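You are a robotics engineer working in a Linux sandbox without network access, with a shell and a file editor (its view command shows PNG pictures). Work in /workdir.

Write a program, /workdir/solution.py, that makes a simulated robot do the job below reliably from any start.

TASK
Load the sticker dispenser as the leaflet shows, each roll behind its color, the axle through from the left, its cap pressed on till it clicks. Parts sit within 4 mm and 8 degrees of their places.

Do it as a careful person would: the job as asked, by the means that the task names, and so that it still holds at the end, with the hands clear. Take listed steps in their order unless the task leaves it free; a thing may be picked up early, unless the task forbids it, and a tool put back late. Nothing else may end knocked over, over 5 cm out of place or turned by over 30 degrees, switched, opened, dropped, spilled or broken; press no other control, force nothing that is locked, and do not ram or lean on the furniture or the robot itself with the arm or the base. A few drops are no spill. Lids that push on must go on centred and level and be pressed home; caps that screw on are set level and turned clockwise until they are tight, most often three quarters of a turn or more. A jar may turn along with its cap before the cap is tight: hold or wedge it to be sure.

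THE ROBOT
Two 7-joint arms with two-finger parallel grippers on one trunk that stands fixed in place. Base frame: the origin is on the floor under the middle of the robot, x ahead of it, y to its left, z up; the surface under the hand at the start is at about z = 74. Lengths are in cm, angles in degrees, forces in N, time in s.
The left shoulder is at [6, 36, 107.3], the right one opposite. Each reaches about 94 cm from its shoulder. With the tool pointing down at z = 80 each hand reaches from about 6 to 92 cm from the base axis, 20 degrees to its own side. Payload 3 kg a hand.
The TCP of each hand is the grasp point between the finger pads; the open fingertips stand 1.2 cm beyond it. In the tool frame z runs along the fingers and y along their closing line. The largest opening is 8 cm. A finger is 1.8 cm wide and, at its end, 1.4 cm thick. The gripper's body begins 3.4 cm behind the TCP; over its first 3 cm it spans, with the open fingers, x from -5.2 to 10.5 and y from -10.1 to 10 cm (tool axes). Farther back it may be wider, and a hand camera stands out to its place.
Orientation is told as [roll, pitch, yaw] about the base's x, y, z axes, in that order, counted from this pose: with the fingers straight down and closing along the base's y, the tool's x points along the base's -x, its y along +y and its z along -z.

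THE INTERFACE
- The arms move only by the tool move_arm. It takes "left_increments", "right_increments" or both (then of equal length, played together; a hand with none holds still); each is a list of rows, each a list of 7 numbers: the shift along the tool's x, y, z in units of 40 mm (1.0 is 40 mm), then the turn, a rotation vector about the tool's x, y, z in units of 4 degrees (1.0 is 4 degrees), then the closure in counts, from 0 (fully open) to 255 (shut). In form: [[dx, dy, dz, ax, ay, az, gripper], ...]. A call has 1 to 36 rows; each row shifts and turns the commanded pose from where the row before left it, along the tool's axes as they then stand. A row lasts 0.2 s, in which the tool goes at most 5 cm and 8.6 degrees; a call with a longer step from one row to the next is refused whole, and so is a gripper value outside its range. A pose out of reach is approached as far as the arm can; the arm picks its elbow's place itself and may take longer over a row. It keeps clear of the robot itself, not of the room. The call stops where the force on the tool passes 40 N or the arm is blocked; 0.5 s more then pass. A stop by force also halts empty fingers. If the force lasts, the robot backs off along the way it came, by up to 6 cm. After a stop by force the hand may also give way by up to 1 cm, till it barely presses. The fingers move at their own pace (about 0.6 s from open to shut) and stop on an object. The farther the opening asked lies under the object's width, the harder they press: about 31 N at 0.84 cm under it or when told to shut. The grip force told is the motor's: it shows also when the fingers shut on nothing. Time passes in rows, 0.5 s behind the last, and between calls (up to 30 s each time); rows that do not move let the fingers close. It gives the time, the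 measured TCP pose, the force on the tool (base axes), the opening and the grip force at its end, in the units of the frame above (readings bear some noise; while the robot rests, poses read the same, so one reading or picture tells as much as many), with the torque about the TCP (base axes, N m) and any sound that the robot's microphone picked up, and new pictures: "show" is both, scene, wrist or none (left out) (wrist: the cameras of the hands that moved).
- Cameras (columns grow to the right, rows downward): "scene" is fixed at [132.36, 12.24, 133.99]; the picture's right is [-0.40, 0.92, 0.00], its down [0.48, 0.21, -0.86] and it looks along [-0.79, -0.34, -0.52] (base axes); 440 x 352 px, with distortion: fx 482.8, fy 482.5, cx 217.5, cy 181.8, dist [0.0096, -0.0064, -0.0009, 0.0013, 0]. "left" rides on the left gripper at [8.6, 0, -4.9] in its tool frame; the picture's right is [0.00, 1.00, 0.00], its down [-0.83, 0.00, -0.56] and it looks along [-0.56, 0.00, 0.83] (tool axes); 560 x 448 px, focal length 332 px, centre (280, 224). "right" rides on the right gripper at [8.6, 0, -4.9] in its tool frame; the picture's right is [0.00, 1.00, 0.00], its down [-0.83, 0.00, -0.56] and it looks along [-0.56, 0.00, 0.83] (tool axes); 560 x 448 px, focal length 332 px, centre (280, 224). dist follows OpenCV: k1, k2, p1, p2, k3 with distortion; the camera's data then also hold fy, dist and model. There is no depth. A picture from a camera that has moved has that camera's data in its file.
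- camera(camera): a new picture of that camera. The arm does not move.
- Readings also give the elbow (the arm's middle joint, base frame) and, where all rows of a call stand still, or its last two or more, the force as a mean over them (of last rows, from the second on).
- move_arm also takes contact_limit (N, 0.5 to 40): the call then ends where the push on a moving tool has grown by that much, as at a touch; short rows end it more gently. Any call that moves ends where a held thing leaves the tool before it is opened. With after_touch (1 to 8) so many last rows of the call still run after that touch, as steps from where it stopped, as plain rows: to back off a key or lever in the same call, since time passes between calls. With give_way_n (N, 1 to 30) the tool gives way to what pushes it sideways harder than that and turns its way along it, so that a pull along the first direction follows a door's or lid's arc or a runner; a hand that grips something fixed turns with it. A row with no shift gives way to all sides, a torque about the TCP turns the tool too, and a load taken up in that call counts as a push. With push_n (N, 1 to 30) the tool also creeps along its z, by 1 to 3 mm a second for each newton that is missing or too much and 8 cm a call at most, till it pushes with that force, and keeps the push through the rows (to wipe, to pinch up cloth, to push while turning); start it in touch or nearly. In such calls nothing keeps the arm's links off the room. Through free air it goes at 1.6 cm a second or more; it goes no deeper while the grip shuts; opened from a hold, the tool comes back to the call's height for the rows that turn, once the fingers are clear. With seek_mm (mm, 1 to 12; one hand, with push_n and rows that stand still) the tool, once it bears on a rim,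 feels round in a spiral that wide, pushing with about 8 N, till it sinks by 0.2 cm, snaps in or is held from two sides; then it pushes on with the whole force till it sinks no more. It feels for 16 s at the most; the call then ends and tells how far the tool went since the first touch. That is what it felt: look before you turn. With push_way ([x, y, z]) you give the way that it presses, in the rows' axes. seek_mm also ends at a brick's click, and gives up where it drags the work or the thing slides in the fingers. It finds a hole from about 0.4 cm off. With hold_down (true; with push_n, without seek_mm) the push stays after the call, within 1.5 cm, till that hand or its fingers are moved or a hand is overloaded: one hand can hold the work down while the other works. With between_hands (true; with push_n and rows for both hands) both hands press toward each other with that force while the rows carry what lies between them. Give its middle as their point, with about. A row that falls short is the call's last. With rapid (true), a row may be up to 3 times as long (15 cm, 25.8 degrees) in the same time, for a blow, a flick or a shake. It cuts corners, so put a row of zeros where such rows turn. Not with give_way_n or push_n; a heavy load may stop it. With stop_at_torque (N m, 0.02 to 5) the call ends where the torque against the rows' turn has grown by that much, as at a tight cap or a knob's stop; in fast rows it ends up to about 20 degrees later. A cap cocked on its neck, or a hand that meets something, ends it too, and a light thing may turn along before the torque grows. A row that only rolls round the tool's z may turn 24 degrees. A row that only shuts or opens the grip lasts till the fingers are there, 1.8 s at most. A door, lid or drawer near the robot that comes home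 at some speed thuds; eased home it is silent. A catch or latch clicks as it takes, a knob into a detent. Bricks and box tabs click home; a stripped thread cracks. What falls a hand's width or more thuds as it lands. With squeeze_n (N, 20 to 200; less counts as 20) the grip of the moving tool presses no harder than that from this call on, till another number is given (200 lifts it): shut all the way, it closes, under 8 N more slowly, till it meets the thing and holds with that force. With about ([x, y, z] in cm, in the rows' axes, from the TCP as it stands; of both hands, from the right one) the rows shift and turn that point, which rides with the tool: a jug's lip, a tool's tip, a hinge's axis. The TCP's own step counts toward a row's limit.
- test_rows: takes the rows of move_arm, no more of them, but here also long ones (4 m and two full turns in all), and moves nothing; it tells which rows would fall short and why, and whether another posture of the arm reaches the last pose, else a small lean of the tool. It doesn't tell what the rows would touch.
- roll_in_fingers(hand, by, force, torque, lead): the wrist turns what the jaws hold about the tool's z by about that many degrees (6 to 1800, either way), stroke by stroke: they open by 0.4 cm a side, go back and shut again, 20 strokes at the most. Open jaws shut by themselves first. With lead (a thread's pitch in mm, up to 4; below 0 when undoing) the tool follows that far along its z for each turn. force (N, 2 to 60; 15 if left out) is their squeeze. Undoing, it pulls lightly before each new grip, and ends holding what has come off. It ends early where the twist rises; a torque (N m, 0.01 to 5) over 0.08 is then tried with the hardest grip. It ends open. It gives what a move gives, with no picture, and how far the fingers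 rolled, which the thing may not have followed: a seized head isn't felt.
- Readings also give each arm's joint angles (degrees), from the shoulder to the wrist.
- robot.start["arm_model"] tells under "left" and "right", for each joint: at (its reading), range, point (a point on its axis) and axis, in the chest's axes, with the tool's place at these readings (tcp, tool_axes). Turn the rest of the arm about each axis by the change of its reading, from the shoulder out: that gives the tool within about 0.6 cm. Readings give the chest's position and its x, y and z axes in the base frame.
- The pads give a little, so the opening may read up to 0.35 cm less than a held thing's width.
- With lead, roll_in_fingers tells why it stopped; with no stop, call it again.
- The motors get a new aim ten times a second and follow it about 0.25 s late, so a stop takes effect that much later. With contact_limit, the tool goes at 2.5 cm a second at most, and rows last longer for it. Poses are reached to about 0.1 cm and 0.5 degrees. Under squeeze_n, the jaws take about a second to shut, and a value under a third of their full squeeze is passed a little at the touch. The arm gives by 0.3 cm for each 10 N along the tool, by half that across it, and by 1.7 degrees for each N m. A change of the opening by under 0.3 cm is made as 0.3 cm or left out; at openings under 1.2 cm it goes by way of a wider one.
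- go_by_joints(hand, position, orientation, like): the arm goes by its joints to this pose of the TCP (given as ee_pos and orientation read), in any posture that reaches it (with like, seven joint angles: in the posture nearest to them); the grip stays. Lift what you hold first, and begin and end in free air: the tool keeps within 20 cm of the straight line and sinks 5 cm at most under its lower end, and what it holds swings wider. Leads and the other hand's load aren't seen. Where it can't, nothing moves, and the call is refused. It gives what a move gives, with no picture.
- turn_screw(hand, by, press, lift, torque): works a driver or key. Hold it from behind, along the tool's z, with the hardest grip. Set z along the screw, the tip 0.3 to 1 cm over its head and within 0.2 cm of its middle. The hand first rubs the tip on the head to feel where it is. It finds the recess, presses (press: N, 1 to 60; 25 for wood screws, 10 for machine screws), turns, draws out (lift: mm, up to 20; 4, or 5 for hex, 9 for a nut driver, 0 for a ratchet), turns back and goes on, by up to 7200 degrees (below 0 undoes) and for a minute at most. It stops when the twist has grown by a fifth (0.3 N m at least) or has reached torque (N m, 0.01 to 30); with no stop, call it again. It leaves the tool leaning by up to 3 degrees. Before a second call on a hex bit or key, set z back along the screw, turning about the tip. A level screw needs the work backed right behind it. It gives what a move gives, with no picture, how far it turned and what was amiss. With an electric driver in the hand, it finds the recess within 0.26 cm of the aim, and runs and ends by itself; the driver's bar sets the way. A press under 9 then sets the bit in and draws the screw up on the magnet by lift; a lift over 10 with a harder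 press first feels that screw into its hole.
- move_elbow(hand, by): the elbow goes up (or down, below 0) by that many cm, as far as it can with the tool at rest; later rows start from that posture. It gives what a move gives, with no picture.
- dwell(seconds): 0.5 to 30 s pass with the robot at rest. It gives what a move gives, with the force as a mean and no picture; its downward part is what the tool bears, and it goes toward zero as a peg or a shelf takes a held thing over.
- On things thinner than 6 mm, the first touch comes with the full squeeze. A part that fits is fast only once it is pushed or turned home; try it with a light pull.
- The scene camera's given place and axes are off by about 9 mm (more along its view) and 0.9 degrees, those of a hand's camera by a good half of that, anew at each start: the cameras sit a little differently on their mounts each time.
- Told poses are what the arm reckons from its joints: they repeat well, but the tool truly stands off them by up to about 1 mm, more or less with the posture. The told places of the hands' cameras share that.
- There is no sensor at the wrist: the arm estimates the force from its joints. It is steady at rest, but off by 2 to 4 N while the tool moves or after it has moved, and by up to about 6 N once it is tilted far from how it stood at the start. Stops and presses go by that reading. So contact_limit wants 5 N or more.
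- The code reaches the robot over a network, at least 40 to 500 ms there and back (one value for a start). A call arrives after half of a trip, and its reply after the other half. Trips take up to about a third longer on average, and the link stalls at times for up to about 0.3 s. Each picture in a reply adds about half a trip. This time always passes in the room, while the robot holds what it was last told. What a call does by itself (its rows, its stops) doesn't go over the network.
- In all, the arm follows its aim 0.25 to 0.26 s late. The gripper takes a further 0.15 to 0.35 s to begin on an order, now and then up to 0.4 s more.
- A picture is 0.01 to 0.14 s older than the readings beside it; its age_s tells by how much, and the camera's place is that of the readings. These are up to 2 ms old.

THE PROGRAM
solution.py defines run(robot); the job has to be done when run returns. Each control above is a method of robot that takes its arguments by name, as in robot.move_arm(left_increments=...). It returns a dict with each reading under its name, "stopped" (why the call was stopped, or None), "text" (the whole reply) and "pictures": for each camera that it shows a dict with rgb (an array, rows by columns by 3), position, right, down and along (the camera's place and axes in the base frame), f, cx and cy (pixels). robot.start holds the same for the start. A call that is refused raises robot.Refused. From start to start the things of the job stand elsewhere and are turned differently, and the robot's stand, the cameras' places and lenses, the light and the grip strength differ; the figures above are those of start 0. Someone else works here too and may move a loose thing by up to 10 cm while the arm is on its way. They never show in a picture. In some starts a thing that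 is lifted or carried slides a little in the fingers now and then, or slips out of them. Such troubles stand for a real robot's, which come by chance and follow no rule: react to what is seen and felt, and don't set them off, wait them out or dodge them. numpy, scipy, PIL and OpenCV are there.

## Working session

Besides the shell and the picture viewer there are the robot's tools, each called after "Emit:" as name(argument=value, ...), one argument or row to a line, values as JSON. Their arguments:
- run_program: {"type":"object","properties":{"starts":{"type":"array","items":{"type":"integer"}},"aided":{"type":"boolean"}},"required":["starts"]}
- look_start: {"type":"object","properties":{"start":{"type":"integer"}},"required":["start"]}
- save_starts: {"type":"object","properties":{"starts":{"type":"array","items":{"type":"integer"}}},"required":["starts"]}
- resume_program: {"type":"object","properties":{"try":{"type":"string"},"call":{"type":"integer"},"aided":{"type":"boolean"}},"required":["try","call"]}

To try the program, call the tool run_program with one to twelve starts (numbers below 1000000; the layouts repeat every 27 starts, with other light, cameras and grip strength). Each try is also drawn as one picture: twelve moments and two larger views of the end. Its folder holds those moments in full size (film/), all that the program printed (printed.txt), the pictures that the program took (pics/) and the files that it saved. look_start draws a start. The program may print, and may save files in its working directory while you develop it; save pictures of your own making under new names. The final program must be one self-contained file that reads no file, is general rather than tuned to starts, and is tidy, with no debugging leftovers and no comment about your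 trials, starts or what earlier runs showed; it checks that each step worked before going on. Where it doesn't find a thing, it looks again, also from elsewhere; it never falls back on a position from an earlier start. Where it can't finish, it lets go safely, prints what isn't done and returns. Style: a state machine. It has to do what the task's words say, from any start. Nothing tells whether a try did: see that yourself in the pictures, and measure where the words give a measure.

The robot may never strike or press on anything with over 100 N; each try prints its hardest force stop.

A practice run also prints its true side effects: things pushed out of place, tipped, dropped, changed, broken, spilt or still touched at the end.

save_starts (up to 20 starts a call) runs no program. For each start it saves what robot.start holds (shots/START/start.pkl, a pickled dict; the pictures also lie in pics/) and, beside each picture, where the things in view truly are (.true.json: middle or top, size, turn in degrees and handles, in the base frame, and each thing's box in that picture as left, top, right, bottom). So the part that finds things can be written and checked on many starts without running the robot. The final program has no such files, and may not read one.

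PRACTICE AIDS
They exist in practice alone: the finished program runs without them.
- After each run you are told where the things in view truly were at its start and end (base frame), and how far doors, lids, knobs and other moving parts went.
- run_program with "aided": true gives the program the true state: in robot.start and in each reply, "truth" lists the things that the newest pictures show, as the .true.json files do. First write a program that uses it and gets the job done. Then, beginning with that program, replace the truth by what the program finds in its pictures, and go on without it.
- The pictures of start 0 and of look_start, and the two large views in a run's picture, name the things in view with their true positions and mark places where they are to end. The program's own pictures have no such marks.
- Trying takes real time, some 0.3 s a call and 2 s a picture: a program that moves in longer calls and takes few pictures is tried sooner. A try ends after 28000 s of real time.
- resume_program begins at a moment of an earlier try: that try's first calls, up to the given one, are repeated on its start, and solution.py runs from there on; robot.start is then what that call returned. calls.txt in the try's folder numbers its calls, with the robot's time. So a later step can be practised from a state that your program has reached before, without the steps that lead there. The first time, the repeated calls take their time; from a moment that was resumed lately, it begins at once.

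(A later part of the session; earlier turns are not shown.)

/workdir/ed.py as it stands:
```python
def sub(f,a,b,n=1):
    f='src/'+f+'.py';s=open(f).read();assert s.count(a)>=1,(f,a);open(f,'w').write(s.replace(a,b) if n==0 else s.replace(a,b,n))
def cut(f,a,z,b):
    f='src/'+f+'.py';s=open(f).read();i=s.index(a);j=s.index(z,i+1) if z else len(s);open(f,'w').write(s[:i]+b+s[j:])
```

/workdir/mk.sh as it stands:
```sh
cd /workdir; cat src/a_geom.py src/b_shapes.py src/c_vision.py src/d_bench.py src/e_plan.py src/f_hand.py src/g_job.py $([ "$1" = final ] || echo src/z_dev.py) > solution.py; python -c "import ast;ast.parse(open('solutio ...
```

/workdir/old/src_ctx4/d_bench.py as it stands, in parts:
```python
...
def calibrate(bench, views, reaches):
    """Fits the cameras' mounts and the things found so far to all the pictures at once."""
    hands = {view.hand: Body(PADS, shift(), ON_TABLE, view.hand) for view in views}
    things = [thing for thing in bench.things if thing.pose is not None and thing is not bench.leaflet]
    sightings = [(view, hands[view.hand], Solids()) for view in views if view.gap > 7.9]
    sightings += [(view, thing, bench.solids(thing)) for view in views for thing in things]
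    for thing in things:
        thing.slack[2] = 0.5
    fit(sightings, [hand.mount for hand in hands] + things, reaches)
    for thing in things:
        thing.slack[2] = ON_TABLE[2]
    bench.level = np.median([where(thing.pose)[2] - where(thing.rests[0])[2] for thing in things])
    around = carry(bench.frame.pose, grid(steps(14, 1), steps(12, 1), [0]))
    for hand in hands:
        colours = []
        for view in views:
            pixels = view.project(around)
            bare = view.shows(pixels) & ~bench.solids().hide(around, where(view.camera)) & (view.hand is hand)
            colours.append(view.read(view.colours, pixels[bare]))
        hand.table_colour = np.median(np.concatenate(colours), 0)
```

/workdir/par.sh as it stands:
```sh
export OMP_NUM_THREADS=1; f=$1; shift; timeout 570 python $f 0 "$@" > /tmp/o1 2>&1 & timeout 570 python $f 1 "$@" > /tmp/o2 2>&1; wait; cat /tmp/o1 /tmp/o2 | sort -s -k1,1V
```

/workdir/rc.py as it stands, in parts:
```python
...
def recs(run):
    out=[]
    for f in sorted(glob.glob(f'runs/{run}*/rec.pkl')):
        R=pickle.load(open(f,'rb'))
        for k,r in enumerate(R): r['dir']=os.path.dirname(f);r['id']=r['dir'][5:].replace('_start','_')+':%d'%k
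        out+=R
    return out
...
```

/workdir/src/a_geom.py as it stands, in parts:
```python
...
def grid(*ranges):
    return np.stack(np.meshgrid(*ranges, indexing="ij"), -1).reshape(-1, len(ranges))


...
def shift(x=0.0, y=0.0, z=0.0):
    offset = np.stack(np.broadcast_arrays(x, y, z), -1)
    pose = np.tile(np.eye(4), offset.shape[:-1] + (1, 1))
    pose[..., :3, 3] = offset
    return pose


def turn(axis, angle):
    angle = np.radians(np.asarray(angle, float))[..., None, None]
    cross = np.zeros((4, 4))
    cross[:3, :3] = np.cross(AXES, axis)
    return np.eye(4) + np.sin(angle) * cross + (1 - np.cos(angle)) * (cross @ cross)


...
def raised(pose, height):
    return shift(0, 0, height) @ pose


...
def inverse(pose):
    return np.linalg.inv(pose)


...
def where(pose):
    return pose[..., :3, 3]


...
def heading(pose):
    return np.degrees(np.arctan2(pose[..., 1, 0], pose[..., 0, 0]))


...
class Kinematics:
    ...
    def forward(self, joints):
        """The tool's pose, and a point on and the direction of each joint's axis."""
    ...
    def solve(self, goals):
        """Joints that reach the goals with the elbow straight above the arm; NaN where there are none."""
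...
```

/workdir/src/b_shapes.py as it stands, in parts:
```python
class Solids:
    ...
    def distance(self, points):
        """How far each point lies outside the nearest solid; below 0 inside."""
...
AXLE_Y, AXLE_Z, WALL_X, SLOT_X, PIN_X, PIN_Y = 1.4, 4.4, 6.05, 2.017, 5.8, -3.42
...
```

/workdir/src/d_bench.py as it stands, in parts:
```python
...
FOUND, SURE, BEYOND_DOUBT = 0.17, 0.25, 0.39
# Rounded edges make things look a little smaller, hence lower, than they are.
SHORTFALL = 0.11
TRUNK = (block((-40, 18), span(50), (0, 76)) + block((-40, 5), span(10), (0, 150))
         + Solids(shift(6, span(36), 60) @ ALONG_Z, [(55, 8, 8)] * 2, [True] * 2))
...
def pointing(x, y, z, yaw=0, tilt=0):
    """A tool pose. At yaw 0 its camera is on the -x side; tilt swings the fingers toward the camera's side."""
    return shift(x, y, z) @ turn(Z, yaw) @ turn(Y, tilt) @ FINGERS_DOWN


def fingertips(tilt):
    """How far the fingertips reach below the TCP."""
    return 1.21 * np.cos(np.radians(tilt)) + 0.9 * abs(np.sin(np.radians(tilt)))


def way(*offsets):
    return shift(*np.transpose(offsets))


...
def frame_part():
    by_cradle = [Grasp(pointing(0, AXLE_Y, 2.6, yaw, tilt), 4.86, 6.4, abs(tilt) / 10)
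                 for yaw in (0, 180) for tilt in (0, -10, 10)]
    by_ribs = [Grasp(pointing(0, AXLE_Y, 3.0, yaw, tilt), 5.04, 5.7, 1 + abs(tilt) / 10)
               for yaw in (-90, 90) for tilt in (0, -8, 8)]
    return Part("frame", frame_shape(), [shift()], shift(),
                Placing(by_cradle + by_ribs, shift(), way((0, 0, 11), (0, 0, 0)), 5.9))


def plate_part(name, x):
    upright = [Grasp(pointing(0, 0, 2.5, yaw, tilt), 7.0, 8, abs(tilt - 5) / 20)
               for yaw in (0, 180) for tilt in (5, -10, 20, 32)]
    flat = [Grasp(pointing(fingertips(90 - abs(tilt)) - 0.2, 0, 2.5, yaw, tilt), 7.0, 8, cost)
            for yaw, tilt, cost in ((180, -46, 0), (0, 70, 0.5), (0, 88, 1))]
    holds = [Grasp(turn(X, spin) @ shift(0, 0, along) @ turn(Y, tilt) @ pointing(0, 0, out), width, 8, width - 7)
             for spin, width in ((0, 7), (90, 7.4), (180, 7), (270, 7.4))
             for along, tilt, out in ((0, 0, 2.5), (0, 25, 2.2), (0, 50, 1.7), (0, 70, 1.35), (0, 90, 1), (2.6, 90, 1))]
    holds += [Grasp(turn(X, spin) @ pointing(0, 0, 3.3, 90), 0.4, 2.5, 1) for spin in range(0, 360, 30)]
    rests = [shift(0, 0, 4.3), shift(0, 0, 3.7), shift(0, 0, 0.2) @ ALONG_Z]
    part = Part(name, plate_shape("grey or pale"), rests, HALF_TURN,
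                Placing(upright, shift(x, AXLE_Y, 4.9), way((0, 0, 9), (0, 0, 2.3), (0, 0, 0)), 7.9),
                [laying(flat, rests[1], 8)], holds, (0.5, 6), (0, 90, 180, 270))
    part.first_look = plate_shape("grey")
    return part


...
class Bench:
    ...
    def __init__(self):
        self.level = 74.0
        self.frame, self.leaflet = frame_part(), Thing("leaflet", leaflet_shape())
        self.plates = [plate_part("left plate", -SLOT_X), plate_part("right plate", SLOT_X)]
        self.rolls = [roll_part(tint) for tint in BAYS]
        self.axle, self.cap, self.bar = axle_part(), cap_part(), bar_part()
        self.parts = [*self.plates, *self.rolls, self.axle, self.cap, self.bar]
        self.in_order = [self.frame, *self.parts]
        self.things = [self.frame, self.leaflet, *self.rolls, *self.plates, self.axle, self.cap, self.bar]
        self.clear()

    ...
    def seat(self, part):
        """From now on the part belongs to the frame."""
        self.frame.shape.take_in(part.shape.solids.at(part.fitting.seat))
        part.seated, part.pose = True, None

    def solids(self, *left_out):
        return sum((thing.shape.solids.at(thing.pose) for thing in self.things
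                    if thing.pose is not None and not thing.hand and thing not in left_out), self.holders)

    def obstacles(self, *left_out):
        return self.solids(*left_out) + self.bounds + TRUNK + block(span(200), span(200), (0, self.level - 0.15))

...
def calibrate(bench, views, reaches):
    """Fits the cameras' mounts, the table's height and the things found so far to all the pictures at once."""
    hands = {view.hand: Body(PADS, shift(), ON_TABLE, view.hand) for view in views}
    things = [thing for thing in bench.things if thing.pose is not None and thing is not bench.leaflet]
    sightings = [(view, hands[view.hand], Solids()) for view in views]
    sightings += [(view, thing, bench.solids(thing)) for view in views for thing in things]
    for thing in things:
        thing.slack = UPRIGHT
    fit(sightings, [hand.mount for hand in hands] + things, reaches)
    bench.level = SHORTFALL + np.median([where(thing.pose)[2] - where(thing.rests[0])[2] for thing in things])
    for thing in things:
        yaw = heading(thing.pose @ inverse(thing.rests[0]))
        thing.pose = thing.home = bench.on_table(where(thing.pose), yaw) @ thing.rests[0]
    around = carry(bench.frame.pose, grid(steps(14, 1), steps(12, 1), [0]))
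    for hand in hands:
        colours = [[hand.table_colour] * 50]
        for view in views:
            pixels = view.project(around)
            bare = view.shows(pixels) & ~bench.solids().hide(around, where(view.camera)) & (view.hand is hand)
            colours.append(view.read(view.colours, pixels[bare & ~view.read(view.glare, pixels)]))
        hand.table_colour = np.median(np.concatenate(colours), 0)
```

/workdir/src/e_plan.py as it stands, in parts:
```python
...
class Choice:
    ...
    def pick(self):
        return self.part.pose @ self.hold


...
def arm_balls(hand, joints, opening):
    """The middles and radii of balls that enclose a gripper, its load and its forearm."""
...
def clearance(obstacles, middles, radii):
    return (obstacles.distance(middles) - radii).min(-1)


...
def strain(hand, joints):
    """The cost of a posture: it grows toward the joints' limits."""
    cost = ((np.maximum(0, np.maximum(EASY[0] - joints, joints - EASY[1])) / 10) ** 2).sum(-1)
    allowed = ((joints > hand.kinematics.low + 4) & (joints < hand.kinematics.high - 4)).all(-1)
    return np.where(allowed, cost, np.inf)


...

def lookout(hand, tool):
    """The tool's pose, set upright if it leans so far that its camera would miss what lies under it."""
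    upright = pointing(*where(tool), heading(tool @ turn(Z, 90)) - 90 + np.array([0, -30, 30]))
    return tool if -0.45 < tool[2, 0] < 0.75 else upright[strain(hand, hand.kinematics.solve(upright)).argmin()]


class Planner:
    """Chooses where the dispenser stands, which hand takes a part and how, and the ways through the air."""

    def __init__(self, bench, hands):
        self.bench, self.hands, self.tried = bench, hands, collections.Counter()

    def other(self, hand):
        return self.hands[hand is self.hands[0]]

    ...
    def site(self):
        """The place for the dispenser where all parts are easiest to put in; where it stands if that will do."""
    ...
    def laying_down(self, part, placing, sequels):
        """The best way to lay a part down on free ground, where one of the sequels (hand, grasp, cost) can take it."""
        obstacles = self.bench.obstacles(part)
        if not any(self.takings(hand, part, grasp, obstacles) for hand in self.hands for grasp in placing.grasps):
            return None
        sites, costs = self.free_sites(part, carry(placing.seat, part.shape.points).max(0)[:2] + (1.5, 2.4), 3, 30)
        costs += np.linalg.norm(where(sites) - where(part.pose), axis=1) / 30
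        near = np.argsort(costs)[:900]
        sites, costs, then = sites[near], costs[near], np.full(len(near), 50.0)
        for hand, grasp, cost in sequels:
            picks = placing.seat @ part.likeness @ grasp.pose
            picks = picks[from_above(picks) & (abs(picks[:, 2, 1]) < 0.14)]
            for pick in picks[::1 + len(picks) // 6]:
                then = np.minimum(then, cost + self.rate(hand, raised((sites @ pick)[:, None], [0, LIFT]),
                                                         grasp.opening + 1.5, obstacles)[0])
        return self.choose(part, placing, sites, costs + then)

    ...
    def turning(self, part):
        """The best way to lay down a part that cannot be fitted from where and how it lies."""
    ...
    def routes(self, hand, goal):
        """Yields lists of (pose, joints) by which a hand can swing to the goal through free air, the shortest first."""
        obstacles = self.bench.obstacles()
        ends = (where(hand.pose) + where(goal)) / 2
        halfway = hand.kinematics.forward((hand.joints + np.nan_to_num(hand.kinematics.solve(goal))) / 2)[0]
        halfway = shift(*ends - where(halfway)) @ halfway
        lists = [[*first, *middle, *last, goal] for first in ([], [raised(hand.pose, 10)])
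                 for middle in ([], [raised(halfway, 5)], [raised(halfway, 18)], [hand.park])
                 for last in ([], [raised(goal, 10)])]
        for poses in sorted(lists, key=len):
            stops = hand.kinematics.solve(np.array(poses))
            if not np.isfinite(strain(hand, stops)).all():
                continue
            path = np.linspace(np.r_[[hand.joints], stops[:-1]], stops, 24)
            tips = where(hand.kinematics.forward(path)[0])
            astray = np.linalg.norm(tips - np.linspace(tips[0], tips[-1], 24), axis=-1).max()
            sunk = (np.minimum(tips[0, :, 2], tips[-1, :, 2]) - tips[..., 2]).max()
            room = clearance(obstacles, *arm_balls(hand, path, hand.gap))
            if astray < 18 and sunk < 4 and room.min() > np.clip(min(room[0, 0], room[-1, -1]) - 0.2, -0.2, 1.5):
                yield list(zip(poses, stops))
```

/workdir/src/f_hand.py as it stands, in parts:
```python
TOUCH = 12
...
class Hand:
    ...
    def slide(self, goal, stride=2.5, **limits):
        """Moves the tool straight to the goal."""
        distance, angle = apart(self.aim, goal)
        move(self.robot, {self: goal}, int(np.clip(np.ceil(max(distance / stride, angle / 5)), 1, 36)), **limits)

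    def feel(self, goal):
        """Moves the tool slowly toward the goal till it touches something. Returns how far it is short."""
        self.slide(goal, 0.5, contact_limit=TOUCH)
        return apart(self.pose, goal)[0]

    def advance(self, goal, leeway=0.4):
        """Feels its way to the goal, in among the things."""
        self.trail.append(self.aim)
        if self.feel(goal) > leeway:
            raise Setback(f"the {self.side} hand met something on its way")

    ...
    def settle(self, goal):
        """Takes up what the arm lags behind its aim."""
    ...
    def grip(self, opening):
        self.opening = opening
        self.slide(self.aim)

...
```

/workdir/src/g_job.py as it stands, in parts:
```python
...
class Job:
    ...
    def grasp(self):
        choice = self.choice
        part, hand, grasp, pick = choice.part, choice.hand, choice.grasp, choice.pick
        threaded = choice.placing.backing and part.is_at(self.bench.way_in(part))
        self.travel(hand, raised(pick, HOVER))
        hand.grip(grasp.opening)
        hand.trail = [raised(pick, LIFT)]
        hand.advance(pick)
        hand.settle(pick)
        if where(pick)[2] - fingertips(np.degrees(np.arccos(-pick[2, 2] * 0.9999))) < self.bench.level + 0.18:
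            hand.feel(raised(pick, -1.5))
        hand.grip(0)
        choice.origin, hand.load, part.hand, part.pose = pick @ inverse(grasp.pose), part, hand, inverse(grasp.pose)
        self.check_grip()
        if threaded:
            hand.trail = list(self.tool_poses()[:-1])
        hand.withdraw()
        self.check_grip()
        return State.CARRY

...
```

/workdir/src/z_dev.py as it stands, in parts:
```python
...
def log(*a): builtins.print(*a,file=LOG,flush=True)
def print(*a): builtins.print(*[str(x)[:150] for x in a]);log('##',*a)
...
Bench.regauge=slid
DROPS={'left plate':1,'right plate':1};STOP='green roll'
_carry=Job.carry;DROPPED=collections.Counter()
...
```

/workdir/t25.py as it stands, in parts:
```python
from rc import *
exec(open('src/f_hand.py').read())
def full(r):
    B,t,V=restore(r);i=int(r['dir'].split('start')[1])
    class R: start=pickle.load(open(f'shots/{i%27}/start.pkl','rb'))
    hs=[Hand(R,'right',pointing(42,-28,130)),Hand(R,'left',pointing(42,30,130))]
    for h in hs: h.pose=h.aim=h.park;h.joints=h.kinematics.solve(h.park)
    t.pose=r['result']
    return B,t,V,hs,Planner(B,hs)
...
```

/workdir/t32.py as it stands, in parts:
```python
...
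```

Emit:
run_program(
  starts=[161,163,164,168,169,170],
  aided=true,
)

```text
start 161: the program ran to its end; ended at 401 s after 245 calls; force stops 0; side effects: none; picture: runs/029_start161/film.png
truly, at the start (base frame, cm): dispenser frame middle [81.8, 5.7, 77.0], turned -16.0 degrees; green sticker roll middle [77.3, -22.4, 77.7], turned 53.0 degrees; yellow sticker roll middle [77.8, -10.4, 77.7], turned 53.0 degrees; red sticker roll middle [77.5, -16.4, 77.7], turned 54.0 degrees; spacer plate middle [71.0, 23.1, 78.3], turned -92.0 degrees; spacer plate middle [70.8, 18.6, 78.3], turned -92.0 degrees; dispenser axle middle [69.8, 5.9, 76.3], turned -2.0 degrees; guide bar middle [61.2, -13.4, 74.7], turned -77.0 degrees; axle cap middle [68.5, -14.1, 75.0], turned -125.0 degrees; cherry lip balm middle [58.2, 49.4, 80.6], turned -92.0 degrees; cherry lip balm middle [64.2, 49.2, 80.6], turned -92.0 degrees; apricot lip balm middle [70.2, 48.9, 80.6], turned -92.0 degrees; apricot lip balm middle [76.2, 48.7, 80.6], turned -92.0 degrees
truly, at the end (base frame, cm): dispenser frame middle [59.9, 4.3, 77.0], turned -90.0 degrees; green sticker roll middle [77.3, -22.4, 77.7], turned 53.0 degrees; yellow sticker roll middle [77.8, -10.4, 77.7], turned 53.0 degrees; red sticker roll middle [77.5, -16.4, 77.7], turned 54.0 degrees; spacer plate middle [61.2, 6.3, 78.9], turned -90.0 degrees; spacer plate middle [72.4, 32.9, 74.2], turned 16.0 degrees; dispenser axle middle [69.8, 5.8, 76.3], turned -2.0 degrees; guide bar middle [61.2, -13.4, 74.7], turned -77.0 degrees; axle cap middle [68.5, -14.1, 75.0], turned -125.0 degrees
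Setback in CARRY: dropped
Setback in CARRY: dropped
Setback in INSERT: stopped in row 7 (left hand): the held thing left the tool; the commanded pose is now the measured one
Setback in GRASP: stopped in row 6 (left hand): the held thing left the tool; the commanded pose is now the measured one
Setback in CARRY: there is no free way for the left arm
Setback in CARRY: there is no free way for the left arm
Setback in CARRY: there is no free way for the left arm
Setback in CARRY: there is no free way for the left arm
Not in place: right plate, green roll, yellow roll, red roll, axle, cap, guide bar

start 163: the program ran to its end; ended at 244 s after 150 calls; force stops 0; side effects: none; picture: runs/029_start163/film.png
truly, at the start (base frame, cm): dispenser frame middle [61.1, -15.2, 77.0], turned -8.0 degrees; green sticker roll middle [35.4, -14.5, 77.7], turned -29.0 degrees; yellow sticker roll middle [47.3, -13.2, 77.7], turned -29.0 degrees; red sticker roll middle [41.3, -13.9, 77.7], turned -27.0 degrees; spacer plate middle [79.5, -1.6, 78.3], turned -174.0 degrees; spacer plate middle [75.0, -2.1, 78.3], turned -174.0 degrees; dispenser axle middle [62.2, -2.9, 76.3], turned -84.0 degrees; guide bar middle [80.1, 8.7, 74.7], turned 161.0 degrees; axle cap middle [50.1, -2.5, 75.0], turned 68.0 degrees; leaflet middle [70.0, -37.5, 87.3], turned -172.0 degrees
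truly, at the end (base frame, cm): dispenser frame middle [61.9, -16.0, 77.0], turned -15.0 degrees; green sticker roll middle [35.4, -14.5, 77.7], turned -29.0 degrees; yellow sticker roll middle [47.3, -13.2, 77.7], turned -29.0 degrees; red sticker roll middle [41.3, -13.9, 77.7], turned -27.0 degrees; spacer plate middle [64.2, -15.1, 78.9], turned 165.0 degrees; spacer plate middle [60.4, -14.0, 78.9], turned 165.0 degrees; dispenser axle middle [62.2, -2.9, 76.3], turned -84.0 degrees; guide bar middle [80.1, 8.7, 74.7], turned 161.0 degrees; axle cap middle [50.1, -2.5, 75.0], turned 68.0 degrees
Setback in CARRY: dropped
Setback in CARRY: dropped
Not in place: green roll, yellow roll, red roll, axle, cap, guide bar

start 164: the program ran to its end; ended at 606 s after 334 calls; force stops 3, the hardest at 46 N; side effects: none; picture: runs/029_start164/film.png
truly, at the start (base frame, cm): dispenser frame middle [60.1, -23.1, 77.0], turned -7.0 degrees; green sticker roll middle [28.4, -16.7, 77.7], turned -39.0 degrees; yellow sticker roll middle [40.4, -17.5, 77.7], turned -39.0 degrees; red sticker roll middle [34.4, -17.1, 77.7], turned -38.0 degrees; spacer plate middle [74.1, -11.9, 78.3], turned 176.0 degrees; spacer plate middle [69.7, -11.6, 78.3], turned 176.0 degrees; dispenser axle middle [56.9, -10.1, 76.3], turned -94.0 degrees; guide bar middle [62.8, -1.5, 74.7], turned 45.0 degrees; axle cap middle [47.9, -1.4, 75.0], turned 12.0 degrees; leaflet middle [55.8, -41.2, 87.3], turned 174.0 degrees; cherry lip balm middle [100.8, 0.0, 80.6], turned 176.0 degrees
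truly, at the end (base frame, cm): dispenser frame middle [54.0, -20.0, 77.0], turned -15.0 degrees; green sticker roll middle [28.4, -16.7, 77.7], turned -39.0 degrees; yellow sticker roll middle [40.4, -17.5, 77.7], turned -39.0 degrees; red sticker roll middle [34.4, -17.1, 77.7], turned -38.0 degrees; spacer plate middle [56.3, -19.1, 78.9], turned 165.0 degrees; spacer plate middle [52.4, -18.1, 78.9], turned -15.0 degrees; dispenser axle middle [56.9, -10.1, 76.3], turned -94.0 degrees; guide bar middle [62.8, -1.5, 74.7], turned 45.0 degrees; axle cap middle [47.9, -1.4, 75.0], turned 12.0 degrees
Setback in GRASP: stopped in row 18 (right hand): the force on the tool passed its limit at 40 N (the readings are from after the stop); the commanded
Setback in GRASP: stopped in row 18 (right hand): the force on the tool passed its limit at 40 N (the readings are from after the stop); the commanded
Setback in CARRY: dropped
Setback in CARRY: dropped
Setback in GRASP: stopped in row 3 (right hand): the force on the tool passed its limit at 46 N (the readings are from after the stop); the commanded 
Setback in VERIFY: the right plate is not where it should be
Setback in VERIFY: the right plate is not where it should be
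Not in place: green roll, yellow roll, red roll, axle, cap, guide bar

start 168: the program ran to its end; ended at 324 s after 206 calls; force stops 0; side effects: none; picture: runs/029_start168/film.png
truly, at the start (base frame, cm): dispenser frame middle [63.1, -24.6, 77.0], turned 26.0 degrees; green sticker roll middle [32.5, -22.4, 77.7], turned -29.0 degrees; yellow sticker roll middle [44.5, -21.3, 77.7], turned -30.0 degrees; red sticker roll middle [38.5, -21.8, 77.7], turned -28.0 degrees; spacer plate middle [76.8, -10.2, 78.3], turned -175.0 degrees; spacer plate middle [72.3, -10.6, 78.3], turned -175.0 degrees; dispenser axle middle [59.5, -11.2, 76.3], turned -85.0 degrees; guide bar middle [66.4, 1.5, 74.7], turned 6.0 degrees; axle cap middle [52.2, -0.7, 75.0], turned 92.0 degrees; leaflet middle [62.6, -45.9, 87.3], turned -177.0 degrees
truly, at the end (base frame, cm): dispenser frame middle [42.0, -5.9, 77.0], turned -90.0 degrees; green sticker roll middle [32.5, -22.4, 77.7], turned -29.0 degrees; yellow sticker roll middle [44.5, -21.3, 77.7], turned -30.0 degrees; red sticker roll middle [38.5, -21.8, 77.7], turned -28.0 degrees; spacer plate middle [43.5, -3.9, 78.9], turned -90.0 degrees; spacer plate middle [43.5, -7.9, 78.9], turned 90.0 degrees; dispenser axle middle [59.6, -11.3, 76.3], turned 95.0 degrees; guide bar middle [66.4, 1.5, 74.7], turned 6.0 degrees; axle cap middle [52.2, -0.7, 75.0], turned 92.0 degrees
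Setback in CARRY: dropped
Setback in CARRY: dropped
Setback in VERIFY: there is no free way for the left arm
Not in place: green roll, yellow roll, red roll, axle, cap, guide bar

start 169: the program ran to its end; ended at 342 s after 209 calls; force stops 0; side effects: none; picture: runs/029_start169/film.png
truly, at the start (base frame, cm): dispenser frame middle [55.1, -23.3, 77.0], turned 175.0 degrees; green sticker roll middle [29.9, -17.8, 77.7], turned -38.0 degrees; yellow sticker roll middle [41.9, -18.5, 77.7], turned -39.0 degrees; red sticker roll middle [35.9, -18.1, 77.7], turned -37.0 degrees; spacer plate middle [75.6, -12.6, 78.3], turned 176.0 degrees; spacer plate middle [71.1, -12.3, 78.3], turned 176.0 degrees; dispenser axle middle [58.4, -10.9, 76.3], turned -94.0 degrees; guide bar middle [49.1, -1.6, 74.7], turned -40.0 degrees; axle cap middle [46.7, -9.2, 75.0], turned 62.0 degrees; leaflet middle [46.8, -42.9, 87.3], turned 169.0 degrees
truly, at the end (base frame, cm): dispenser frame middle [54.1, -22.0, 77.0], turned 165.0 degrees; green sticker roll middle [29.9, -17.8, 77.7], turned -38.0 degrees; yellow sticker roll middle [41.9, -18.5, 77.7], turned -39.0 degrees; red sticker roll middle [35.9, -18.1, 77.7], turned -37.0 degrees; spacer plate middle [51.8, -22.8, 78.9], turned 165.0 degrees; spacer plate middle [55.6, -23.9, 78.9], turned 165.0 degrees; dispenser axle middle [58.4, -10.9, 76.3], turned -94.0 degrees; guide bar middle [49.1, -1.6, 74.7], turned -40.0 degrees; axle cap middle [46.7, -9.2, 75.0], turned 62.0 degrees
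Setback in CARRY: dropped
Setback in CARRY: dropped
Not in place: green roll, yellow roll, red roll, axle, cap, guide bar

start 170: the program ran to its end; ended at 682 s after 339 calls; force stops 0; side effects: none; picture: runs/029_start170/film.png
truly, at the start (base frame, cm): dispenser frame middle [56.7, -16.8, 77.0], turned -92.0 degrees; green sticker roll middle [32.2, -15.5, 77.7], turned -31.0 degrees; yellow sticker roll middle [44.2, -14.6, 77.7], turned -31.0 degrees; red sticker roll middle [38.2, -15.0, 77.7], turned -29.0 degrees; spacer plate middle [76.7, -4.2, 78.3], turned -176.0 degrees; spacer plate middle [72.3, -4.5, 78.3], turned -176.0 degrees; dispenser axle middle [59.4, -4.8, 76.3], turned -86.0 degrees; guide bar middle [48.8, 4.0, 74.7], turned 172.0 degrees; axle cap middle [36.0, -2.1, 75.0], turned -59.0 degrees; leaflet middle [61.7, -39.5, 87.3], turned -178.0 degrees
truly, at the end (base frame, cm): dispenser frame middle [58.0, -18.0, 77.0], turned -15.0 degrees; green sticker roll middle [32.2, -15.5, 77.7], turned -31.0 degrees; yellow sticker roll middle [44.2, -14.6, 77.7], turned -86.0 degrees; red sticker roll middle [38.2, -15.0, 77.7], turned -86.0 degrees; spacer plate middle [56.4, -16.1, 78.9], turned 165.0 degrees; spacer plate middle [60.2, -17.2, 78.9], turned 165.0 degrees; dispenser axle middle [59.4, -4.9, 76.3], turned -86.0 degrees; guide bar middle [48.8, 4.0, 74.7], turned 172.0 degrees; axle cap middle [36.0, -2.1, 75.0], turned -59.0 degrees
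Setback in CARRY: stopped (left hand): the held thing left the tool; the commanded pose is now the measured one
Setback in CARRY: dropped
Setback in CARRY: dropped
Setback in VERIFY: the right plate is not where it should be
Setback in CARRY: stopped (left hand): the held thing left the tool; the commanded pose is now the measured one
Not in place: green roll, yellow roll, red roll, axle, cap, guide bar
```

```bash
cd /workdir && cat > lg.sh <<'E'
for d in runs/$(echo $1 | sed 's/_\([0-9]\)/_start\1/')*/; do echo "== $d"; grep -E "${3:-##|PLANNED|REFUSED|snap|LOCATE|DRAG|limit}" $d/log.txt | sed -E 's/ ?\((left|right) hand\)//; s/ \[[^][]*\[[^][]*\]\]//; s/\(the readings.*//; s/; the commanded.*//; s/Setback in //; s/  */ /g' | cut -c1-${2:-150}; done
E
sh lg.sh 029_161; sh lg.sh 029_164;  sh lg.sh 029_170 | tail -22
```

```text
== runs/029_start161/
PLANNED frame left 1 [82.28 7.13 76.49] -> [60. 4. 73.89] -90 2s
PLANNED left plate left 0 [70.82 18.64 80.69] -> [59.73 4.16 73.89] -90 0s
## DROP left plate 0.29 [68.36 14.64 91.97]
## CARRY: dropped
LOCATE 3 left plate 4 0.63 err [-0.03 0.01 0.05] yaw 1.3 tilt -69.1/90 [65.68 17.25 75.42]
PLANNED left plate left 0 [71.12 23.27 80.69] -> [59.73 4.16 73.89] -90 0s
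PLANNED right plate left turn[] 0 [66.24 17.26 77.03] -> [78. 30. 73.89] -120 1s
## DROP right plate 0 [66.16 17.33 85.46]
## CARRY: dropped
LOCATE 10 right plate 4 0.69 err [-0.01 0.01 0.1 ] yaw 2.0 tilt 84.6/90 [63.69 17.8 74.49]
PLANNED right plate left turn[] 0 [66.09 18.48 75.73] -> [72. 33. 73.89] -90 1s
## INSERT: stopped in row 7: the held thing left the tool
LOCATE 12 right plate 2 0.75 err [-0.11 0.02 0.07] yaw 12.2 tilt 90.0/90 [72.17 32.7 74.09]
PLANNED right plate left turn[] 0 [72.17 32.7 75.09] -> [63. 30. 73.89] 120 1s
## GRASP: stopped in row 6: the held thing left the tool
LOCATE 14 right plate 2 0.77 err [-0.11 -0.02 0.07] yaw 1.1 tilt 90.0/90 [72.06 32.84 74.09]
PLANNED right plate left turn[] 0 [72.06 32.84 75.09] -> [63. 30. 73.89] 120 1s
## CARRY: there is no free way for the left arm
## CARRY: there is no free way for the left arm
LOCATE 16 right plate 2 0.80 err [-0.11 -0.01 -0.01] yaw 0.1 tilt 90.0/90 [72.19 32.91 74.09]
PLANNED right plate left turn[] 0 [72.19 32.91 75.09] -> [63. 30. 73.89] 120 1s
## CARRY: there is no free way for the left arm
## CARRY: there is no free way for the left arm
LOCATE 18 right plate 2 0.79 err [-0.11 -0. 0.01] yaw -0.2 tilt 90.0/90 [72.41 32.9 74.09]
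## Not in place: right plate, green roll, yellow roll, red roll, axle, cap, guide bar
== runs/029_start164/
PLANNED frame right 0 [ 60.34 -21.75 76.44] -> [ 54. -20. 73.84] -15 4s
 32 mo r 59.5 [60.54, -21.79, 76.49] F [-0.5, -0.9, 2.4] g 6.38 row 18: the force on the tool passed its limit at 40 N 
## GRASP: stopped in row 18: the force on the tool passed its limit at 40 N 
LOCATE 1 frame 4 0.69 err [ 0.09 -0.02 -0.16] yaw -0.1 tilt 0.0/0 [ 60.18 -23.14 73.84]
PLANNED frame right 3 [ 60.36 -21.75 76.44] -> [ 54. -20. 73.84] -15 4s
 54 mo r 103.8 [60.27, -21.87, 76.5] F [-1.1, 0.8, -0.4] g 6.4 row 18: the force on the tool passed its limit at 40 N 
## GRASP: stopped in row 18: the force on the tool passed its limit at 40 N 
LOCATE 3 frame 4 0.69 err [ 0.09 -0.03 -0.16] yaw -0.1 tilt 0.0/0 [ 60.19 -23.14 73.84]
PLANNED frame right 3 [ 60.36 -21.75 76.44] -> [ 54. -20. 73.84] -15 3s
PLANNED left plate right 0 [ 74.25 -11.92 80.64] -> [ 53.93 -20.07 73.84] -15 0s
## DROP left plate 0.05 [ 73.16 -12.29 92.47]
## CARRY: dropped
LOCATE 7 left plate 4 0.44 err [ 0.67 -0.12 -0.01] yaw -0.3 tilt 9.1/180 [ 69.78 -23.23 77.79]
LOCATE 8 left plate 4 0.56 err [-0.06 -0.06 0.16] yaw -0.4 tilt 0.0/180 [ 69.24 -22.98 77.54]
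PLANNED left plate right 0 [ 69.74 -11.61 80.64] -> [ 53.93 -20.07 73.84] -15 0s
PLANNED right plate right turn[] 0 [ 69.24 -22.98 80.04] -> [ 72. -24. 73.84] 90 1s
## DROP right plate 0 [ 69.44 -22.91 89.38]
## CARRY: dropped
LOCATE 15 right plate 4 0.63 err [-0.16 0.07 0.08] yaw 19.8 tilt 90.0/90 [ 65.26 -22.19 74.04]
PLANNED right plate right turn[0] 1 [ 67.68 -22.8 75.28] -> [ 75. -27. 73.84] 90 1s
 193 mo r 349.8 [67.5, -22.78, 75.54] F [-0.4, 0.1, 4.7] g 7.96 row 3: the force on the tool passed its limit at 46 N 
## GRASP: stopped in row 3: the force on the tool passed its limit at 46 N 
LOCATE 17 right plate 4 0.72 err [-0.16 0.07 0.04] yaw 19.8 tilt 90.0/90 [ 65.22 -22.18 74.04]
PLANNED right plate right turn[0] 1 [ 67.65 -22.8 75.28] -> [ 75. -27. 73.84] 90 1s
## VERIFY: the right plate is not where it should be
LOCATE 20 right plate 4 0.68 err [-0.16 0.07 -0.05] yaw -0.4 tilt 90.0/90 [ 75.07 -23.05 74.04]
PLANNED right plate right turn[0] 2 [ 75.09 -20.55 75.08] -> [36. -6. 73.84] 90 1s
## VERIFY: the right plate is not where it should be
LOCATE 23 right plate 4 0.61 err [-0.16 0.13 -0.03] yaw -0.2 tilt 90.0/90 [36.13 -5.83 74.04]
PLANNED right plate right turn[0] 0 [36.18 -3.33 75.33] -> [36. -6. 73.84] 60 1s
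PLANNED right plate right 0 [36.02 -6.06 80.04] -> [ 54.13 -20.02 73.84] -15 0s
## Not in place: green roll, yellow roll, red roll, axle, cap, guide bar
PLANNED left plate right 4 [72.29 -4.53 80.85] -> [ 57.96 -17.97 74.05] -15 0s
## DROP left plate 0.11 [70.98 -5.62 92.67]
## CARRY: dropped
LOCATE 5 left plate 4 0.84 err [ 0.05 -0.03 -0.02] yaw -0.4 tilt 90.0/90 [64.82 0.96 74.25]
PLANNED left plate right 4 [76.78 -4.19 80.85] -> [ 57.96 -17.97 74.05] -15 0s
PLANNED right plate right turn[] 0 [64.79 0.5 75.52] -> [ 78. -18. 74.05] -60 1s
## DROP right plate 0 [64.76 0.46 81.44]
## CARRY: dropped
LOCATE 12 right plate 4 0.71 err [ 0.05 -0.04 -0.02] yaw -9.3 tilt 90.0/90 [65.01 0.76 74.25]
PLANNED right plate right turn[] 0 [65. 0.3 75.52] -> [ 78. -18. 74.05] -60 1s
LOCATE 14 right plate 4 0.75 err [0.05 0.05 0. ] yaw -0.3 tilt 90.0/90 [ 78.04 -17.98 74.25]
PLANNED right plate right turn[0] 2 [ 76.88 -15.76 75.29] -> [45. -6. 74.05] 60 1s
## VERIFY: the right plate is not where it should be
LOCATE 17 right plate 4 0.79 err [ 0.05 -0.02 0.04] yaw 0.3 tilt 90.0/90 [45.2 -5.96 74.25]
PLANNED right plate left turn[0] 2 [46.48 -3.81 75.29] -> [45. -6. 74.05] 60 1s
## CARRY: stopped: the held thing left the tool
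LOCATE 19 right plate 4 0.72 err [ 0.05 -0.02 0.01] yaw 31.8 tilt 90.0/90 [40.82 -7.51 74.25]
PLANNED right plate left turn[] 0 [40.69 -4.91 75.25] -> [66. 6. 74.05] 90 1s
LOCATE 21 right plate 4 0.81 err [ 0.05 0.07 -0.02] yaw 0.3 tilt 90.0/90 [65.98 5.93 74.25]
PLANNED right plate left turn[0] 1 [68.48 6.07 75.5 ] -> [66. 6. 74.05] 90 1s
PLANNED right plate left 0 [65.94 5.95 80.25] -> [ 57.94 -17.96 74.05] -15 0s
## Not in place: green roll, yellow roll, red roll, axle, cap, guide bar
```

```bash
cd /workdir && grep -B5 -m1 "no free way" runs/029_start161/log.txt | cut -c1-200; grep -B14 -m1 "no free way" runs/029_start161/log.txt | grep " go " | cut -c1-200;  grep -B7 -m1 "no free way" runs/029_start168/log.txt | cut -c1-200; grep -B17 -m1 "no free way" runs/029_start168/log.txt | grep " go " | cut -c1-200; for s in 163 168 169; do sh lg.sh 029_$s 100 'PLANNED.*turn|DRAG'; done; grep -B3 "limit at 46" runs/029_start164/log.txt | cut -c1-120
```

```text
  198 mo l 317.7 [71.99, 32.91, 75.22] F [0.6, 1.3, 1.9] g 7.3   
  199 mo l 319.6 [71.96, 32.81, 84.05] F [0.2, 0.9, -1.9] g 7.3   
  200 mo l 320.6 [72.01, 32.87, 87.08] F [0.5, 1.9, -1.2] g 7.3   
CARRY
  201 mo l 323.4 [72.02, 32.83, 92.05] F [-0.3, 1.1, -1.9] g 7.3   
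## Setback in CARRY: there is no free way for the left arm
  161 mo l 257.4 [67.69, -24.0, 87.29] F [1.1, 0.0, 1.5] g 6.86   
  162 mo l 260.8 [67.72, -23.94, 80.5] F [0.2, 0.5, 2.5] g 6.86   
RELEASE
  163 mo l 261.8 [67.72, -23.95, 80.52] F [-0.5, -0.3, 1.4] g 7.98   
  164 mo l 263.6 [67.73, -24.01, 89.38] F [0.3, 0.7, 0.7] g 7.98   
VERIFY
  165 mo l 266.3 [67.76, -23.94, 94.46] F [1.2, -0.2, -0.3] g 7.98   
## Setback in VERIFY: there is no free way for the left arm
  157 go l 251.6 [73.24, -11.35, 87.41] F [-0.1, 1.7, 1.6] g 6.86 [40, 55, -1, 71, -58, 39, 4]  
  159 go l 255.5 [67.68, -24.0, 87.28] F [1.0, -0.1, 1.4] g 6.86 [49, 63, -3, 58, -54, 38, 87]  
== runs/029_start163/
== runs/029_start168/
PLANNED right plate right turn[0] 1 [75.53 3.71 75.51] -> [ 78. -24. 74.07] 120 1s
PLANNED right plate left turn[0] 0 [75.49 1.84 75.56] -> [ 69. -24. 74.07] 180 1s
== runs/029_start169/
PLANNED right plate right turn[] 0 [ 80.49 -12.79 75.88] -> [ 78. -27. 74.09] 120 1s
PLANNED right plate right turn[] 0 [ 80.37 -12.78 75.91] -> [ 78. -27. 74.09] 120 1s
PLANNED right plate right turn[0] 0 [ 76.51 -24.92 75.58] -> [ 78. -27. 74.09] -150 1s
  190 mo r 346.4 [67.29, -22.63, 75.51] F [-4.5, 0.1, 11.4] g 7.94   
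  191 mo r 347.4 [67.3, -22.63, 75.51] F [-8.7, 1.9, 18.4] g 7.94   
  192 mo r 348.4 [67.34, -22.62, 75.51] F [-10.6, 2.5, 22.9] g 7.96   
  193 mo r 349.8 [67.5, -22.78, 75.54] F [-0.4, 0.1, 4.7] g 7.96  row 3 (right hand): the force on the tool passed its l
## Setback in GRASP: stopped in row 3 (right hand): the force on the tool passed its limit at 46 N (the readings are fro
```

```bash
cd /workdir && grep -B24 -m1 "no free way" runs/029_start161/log.txt | grep " go " | cut -c1-200; cat > /tmp/q.py <<'E'
from t25 import *
r=recs('029_start161')[14];B,t,V,hs,PL=full(r)
c=PL.turning(t);h=c.hand;print(h.side,where(c.site),heading(c.site))
h.pose=h.aim=raised(c.pick,12);h.joints=h.kinematics.solve(h.pose);h.load=t;t.hand=h;t.pose=inverse(c.grasp.pose);h.gap=7.3
g=(c.site@c.placing.way@c.placing.seat@c.grasp.pose)[0];print(h.joints,h.kinematics.solve(g),where(g),h.kinematics.low,h.kinematics.high)
print(len(list(PL.routes(h,g))))
path=np.linspace(h.joints,h.kinematics.solve(g),12);print(clearance(B.obstacles(),*arm_balls(h,path,7.3)))
E
PYTHONPATH=. python /tmp/q.py
```

```text
  181 go l 293.5 [65.94, 29.44, 96.98] F [1.0, 0.6, -0.6] g 0.0 [4, 18, 1, 108, 4, 59, 33]  
  185 go l 298.9 [72.07, 25.87, 97.01] F [0.1, 1.0, -0.9] g 8.01 [10, 26, -3, 98, 10, 55, 92]  
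  188 go l 304.5 [72.1, 32.84, 84.16] F [-0.3, 0.4, 0.2] g 8.01 [3, 37, 0, 101, 0, 42, 109]  Traceback (most recent call last):
  File "/tmp/q.py", line 1, in <module>
    from t25 import *
  File "/workdir/t25.py", line 1, in <module>
    from rc import *
  File "/workdir/rc.py", line 1, in <module>
    from dv import *
  File "/workdir/dv.py", line 1, in <module>
    import sv,pickle,cv2,time
  File "/workdir/sv.py", line 1, in <module>
    import glob,pickle,cv2,numpy as np
ModuleNotFoundError: No module named 'cv2'
```

```bash
cd /workdir && cp /tmp/q.py q.py && python q.py
```

```text
left [63.   30.   73.89] 119.99999999999999
[  2.72  33.54   0.   101.42   0.01  45.03 108.84] [   5.99   27.24    0.    122.02    0.01   30.73 -127.9 ] [63.   30.   82.14] [-164.  -99. -164.    6. -164.  -33. -209.] [164.  99. 164. 174. 164. 179. 119.]
0
[ 1.33  1.41  1.51  0.98 -0.28 -0.5   0.42  1.39 -0.31 -0.81  0.    2.04]
```

```bash
cd /workdir && cat > q.py <<'E'
from ed import *
sub('d_bench','''- 0.2, 0, 2.5, yaw, tilt), 7.0, 8, cost)
            for yaw, tilt, cost in ((180, -46, 0), (0, 70, 0.5), (0, 88, 1))]''','''- 0.2, 0, z, yaw, tilt), 7.0, 8, cost)
            for z, yaw, tilt, cost in ((2.5, 180, -46, 0), (1.1, 0, 69, 1))]''')
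sub('d_bench','''pointing(0, 0, out), width, 8, width - 7)
             for spin, width in ((0, 7), (90, 7.4), (180, 7), (270, 7.4))
             for along, tilt, out in ((0, 0, 2.5), (0, 25, 2.2), (0, 50, 1.7), (0, 70, 1.35), (0, 90, 1), (2.6, 90, 1))]''','''pointing(0, 0, out), width, 8, width - 7 + z / 3)
             for spin, width in ((0, 7), (90, 7.4), (180, 7), (270, 7.4))
             for z, tilt, out in ((0, 0, 2.5), (0, 25, 2.2), (0, 50, 1.7), (0, 70, 1.35), (0, 90, 1), (2.6, 90, 1))]''')
sub('d_bench','shift(0, 0, along) @ turn(Y, tilt)','shift(0, 0, z) @ turn(Y, tilt)')
sub('d_bench','''# Rounded edges make things look a little smaller, hence lower, than they are.
SHORTFALL = 0.11
''','''# The table's given height, and by how much pictures may deceive about it: rounded edges make things look lower.
LEVEL, LEVEL_DOUBT = 74.0, (-0.3, 0.1)
''')
sub('d_bench','self.level = 74.0','self.level = LEVEL')
sub('d_bench','''    bench.level = SHORTFALL + np.median([where(thing.pose)[2] - where(thing.rests[0])[2] for thing in things])
''','''    level = np.median([where(thing.pose)[2] - where(thing.rests[0])[2] for thing in things])
    bench.level = level - np.clip(level - LEVEL, *LEVEL_DOUBT)
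''')
cut('e_plan','def lookout','class Planner','''def lookout(hand, tool):
    """The tool's pose, set more upright if it leans so far that its camera would miss what lies under it."""
    if -0.45 < tool[2, 0] < 0.75:
        return tool
    tilts, yaws = grid((0, 25 * np.sign(tool[2, 0])), (0, -30, 30)).T
    poses = pointing(*where(tool), heading(tool @ turn(Z, 90)) - 90 + yaws, tilts)
    return poses[strain(hand, hand.kinematics.solve(poses)).argmin()]


''')
sub('e_plan','''        costs += np.linalg.norm(where(sites) - where(part.pose), axis=1) / 30
''','''        costs += np.linalg.norm(where(sites) - where(part.pose), axis=1) / 30
        costs += 6 * np.exp(-(self.bench.solids(part) + self.bench.bounds).distance(where(sites) + 6 * Z) / 5)
''')
cut('e_plan','        lists = [[*first',None,'''        lists = [[*first, *middle, *last, goal] for first in ([], [raised(hand.pose, 10)], [raised(hand.pose, 22)])
                 for middle in ([], [raised(halfway, 5)], [raised(halfway, 18)], [hand.park])
                 for last in ([], [raised(goal, 10)], [raised(goal, 22)])]
        for berth, poses in itertools.product((1.5, 0.2), sorted(lists, key=len)):
            stops = hand.kinematics.solve(np.array(poses))
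            if not np.isfinite(strain(hand, stops)).all():
                continue
            path = np.linspace(np.r_[[hand.joints], stops[:-1]], stops, 24)
            tips = where(hand.kinematics.forward(path)[0])
            astray = np.linalg.norm(tips - np.linspace(tips[0], tips[-1], 24), axis=-1).max()
            sunk = (np.minimum(tips[0, :, 2], tips[-1, :, 2]) - tips[..., 2]).max()
            room = clearance(obstacles, *arm_balls(hand, path, hand.gap))
            if astray < 18 and sunk < 4 and room.min() > np.clip(min(room[0, 0], room[-1, -1]) - 0.2, -0.2, berth):
                yield list(zip(poses, stops))
''')
cut('g_job','        hand.advance(pick)\n','        hand.grip(0)\n        choice.origin','''        low = where(pick)[2] - fingertips(np.degrees(np.arccos(-pick[2, 2] * 0.9999))) < self.bench.level + 0.18
        hand.advance(raised(pick, 0.5))
        hand.settle(raised(pick, 0.5))
        hand.feel(raised(pick, -1 if low else 0), 0.15)
''')
sub('f_hand','''    def feel(self, goal):''','''    def feel(self, goal, stride=0.5):''')
sub('f_hand','self.slide(goal, 0.5, contact_limit=TOUCH)','self.slide(goal, stride, contact_limit=TOUCH)')
E
python q.py; grep -n "SHORTFALL" *.py src/*.py | grep -v solution; grep -A9 "^GRASP" runs/029_start170/log.txt | cut -c1-75 | head -24; grep PLANNED runs/029_start170/log.txt | head -2
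```

```text
q.py:12:SHORTFALL = 0.11
q.py:17:sub('d_bench','''    bench.level = SHORTFALL + np.median([where(thing.pose)[2] - where(thing.rests[0])[2] for thing in things])
GRASP
  28 mo l 54.7 [58.08, -16.95, 85.63] F [0.1, 0.1, 0.2] g 8.0   
  29 mo l 56.3 [58.07, -16.96, 85.64] F [0.0, 0.2, -0.3] g 6.4   
  30 mo l 60.9 [58.07, -16.98, 76.65] F [-1.1, -0.6, 1.2] g 6.4   
  31 mo l 63.1 [58.02, -16.93, 76.66] F [0.3, -2.2, -0.3] g 4.79   
  32 mo l 65.4 [58.09, -16.89, 85.55] F [-0.6, -1.2, -12.9] g 4.79   
  33 mo l 66.8 [58.06, -16.96, 88.55] F [0.0, -0.1, -14.1] g 4.79   
CARRY
  34 go l 69.6 [58.51, -16.82, 88.73] F [0.2, -0.3, 0.3] g 2.07 [44, 47, 2,
## Setback in CARRY: stopped (left hand): the held thing left the tool; the
--
GRASP
  56 mo r 116.4 [58.06, -16.8, 85.64] F [-0.2, 0.5, 1.1] g 8.0   
  57 mo r 118.0 [58.06, -16.8, 85.64] F [-0.2, 0.6, 1.1] g 6.4   
  58 mo r 122.6 [58.09, -16.79, 76.64] F [-1.2, 1.5, 0.5] g 6.4   
  59 mo r 124.7 [58.04, -16.82, 76.65] F [1.4, 2.7, 0.4] g 4.79   
  60 mo r 126.9 [58.03, -16.8, 85.54] F [-0.6, 0.2, -14.0] g 4.79   
  61 mo r 128.4 [58.05, -16.83, 88.56] F [0.3, -0.8, -15.8] g 4.79   
CARRY
  62 mo r 130.0 [58.42, -16.66, 87.66] F [-2.1, 0.1, -11.2] g 4.79   
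INSERT
--
GRASP
  74 mo r 151.2 [72.31, -4.56, 89.84] F [-0.7, 0.2, -0.2] g 8.0   
PLANNED frame left  0 [ 58.11 -16.89  76.65] -> [ 58.   -18.    74.05] -15 5s
PLANNED frame right  3 [ 58.08 -16.78  76.65] -> [ 58.   -18.    74.05] -15 5s
```

```bash
cd /workdir && cat > q.py <<'E'
from ed import *
sub('g_job','''        hand.advance(raised(pick, 0.5))
        hand.settle(raised(pick, 0.5))
        hand.feel(raised(pick, -1 if low else 0), 0.15)
''','''        hand.advance(raised(pick, 0.5 * low))
        hand.settle(raised(pick, 0.5 * low))
        if low:
            hand.feel(raised(pick, -1), 0.15)
''')
sub('d_bench','pointing(0, AXLE_Y, 2.6, yaw, tilt), 4.86','pointing(0, AXLE_Y, 2.68, yaw, tilt), 4.86')
sub('z_dev',"DROPS={'left plate':1,'right plate':1};STOP='green roll'","DROPS={'left plate':.6,'right plate':.6,'green roll':.7,'yellow roll':.7,'red roll':.7};STOP='axle'")
E
python q.py; sh par.sh t32.py 028_161:7,9,10 028_163:1,4,11,13 028_166:12,14 028_168:5,8,9 023_142:5,9,19 029_161:14 | cut -c1-100; cat t11.py | head -20; sh mk.sh
```

```text
023_142:5 left plate [ 68.13 -12.58  77.19] right [0] g0 -> [ 72. -27.] -150 1s
023_142:9 left plate [ 74.99 -26.96  74.33] right [] g0 -> [ 75. -27.] 90 1s
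023_142:19 left plate [ 54.09 -23.35  77.15] right [] g0 -> [ 72. -27.] 0 1s
028_161:7 left plate [59.77 21.97 74.16] right [0] g1 -> [60. 27.] 180 1s
028_161:9 left plate [63.03 32.85 74.16] left [0] g0 -> [60. 30.] 0 1s
028_161:10 left plate [68.   32.83 74.16] left [0] g1 -> [60. 30.] -150 1s
028_163:1 left plate [ 82.25 -13.16  74.3 ] right [0] g0 -> [ 78. -15.] -120 1s
028_163:4 left plate [39.5   3.38 74.3 ] left [0] g0 -> [39.  0.] 90 1s
028_163:11 right plate [81.54  6.26 75.42] left [0] g0 -> [ 78. -18.] 120 1s
028_163:13 right plate [57.16  5.96 74.3 ] left [0] g1 -> [57.  6.] 90 1s
028_166:12 right plate [ 82.87 -24.89  74.65] right [] g0 -> [ 60. -33.] -30 1s
028_166:14 right plate [68.1  -8.79 74.23] right [0] g1 -> [ 60. -33.] 30 1s
028_168:5 left plate [69.27 -6.7  75.35] right [] g0 -> [ 66. -24.] 90 1s
028_168:8 left plate [62.79 -3.99 74.29] left [] g0 -> [ 63. -24.] 90 1s
028_168:9 left plate [57.89 -3.91 74.29] right [] g0 -> [ 63. -24.] 90 1s
029_161:14 right plate [72.06 32.84 74.09] left [] g0 -> [60. 30.] 180 1s
from dv import *
import sys
KEY=['frame','leaflet','green','yellow','red','plate0','plate1','axle','cap','bar']
def setup(i):
    m,P,tc,(lvl,ho,bo,dr,row)=pickle.load(open(f'v/cal_{i}.pkl','rb'));B=Bench();B.level=lvl;B.row=row
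    B.holders,B.bounds,B.margins=(Solids(**d) for d in (ho,bo,dr))
    for k,t in zip(KEY,B.things): t.pose=P[k]
    st=sv.shots(i)['sleft'][1];hs=[]
    for side,y in (('left',30),('right',-28)):
        h=H();h.side=side;h.kinematics=Kinematics(st,side);h.park=h.pose=pointing(42,y,130);h.joints=h.kinematics.solve(h.pose);h.gap=8;hs.append(h)
    return B,Planner(B,hs)
if __name__=='__main__':
  for i in map(int,sys.argv[1:]):
    B,PL=setup(i);t0=time.time();s=PL.site();t1=time.time()-t0
    if s is None: print(i,'none');continue
    out=[]
    f0=B.frame.pose;t0=time.time()
    for p in B.in_order:
        if p is B.frame and (s==p.pose).all(): out.append('stay');continue
        cost=PL.ease(p,s[None])[0]
```

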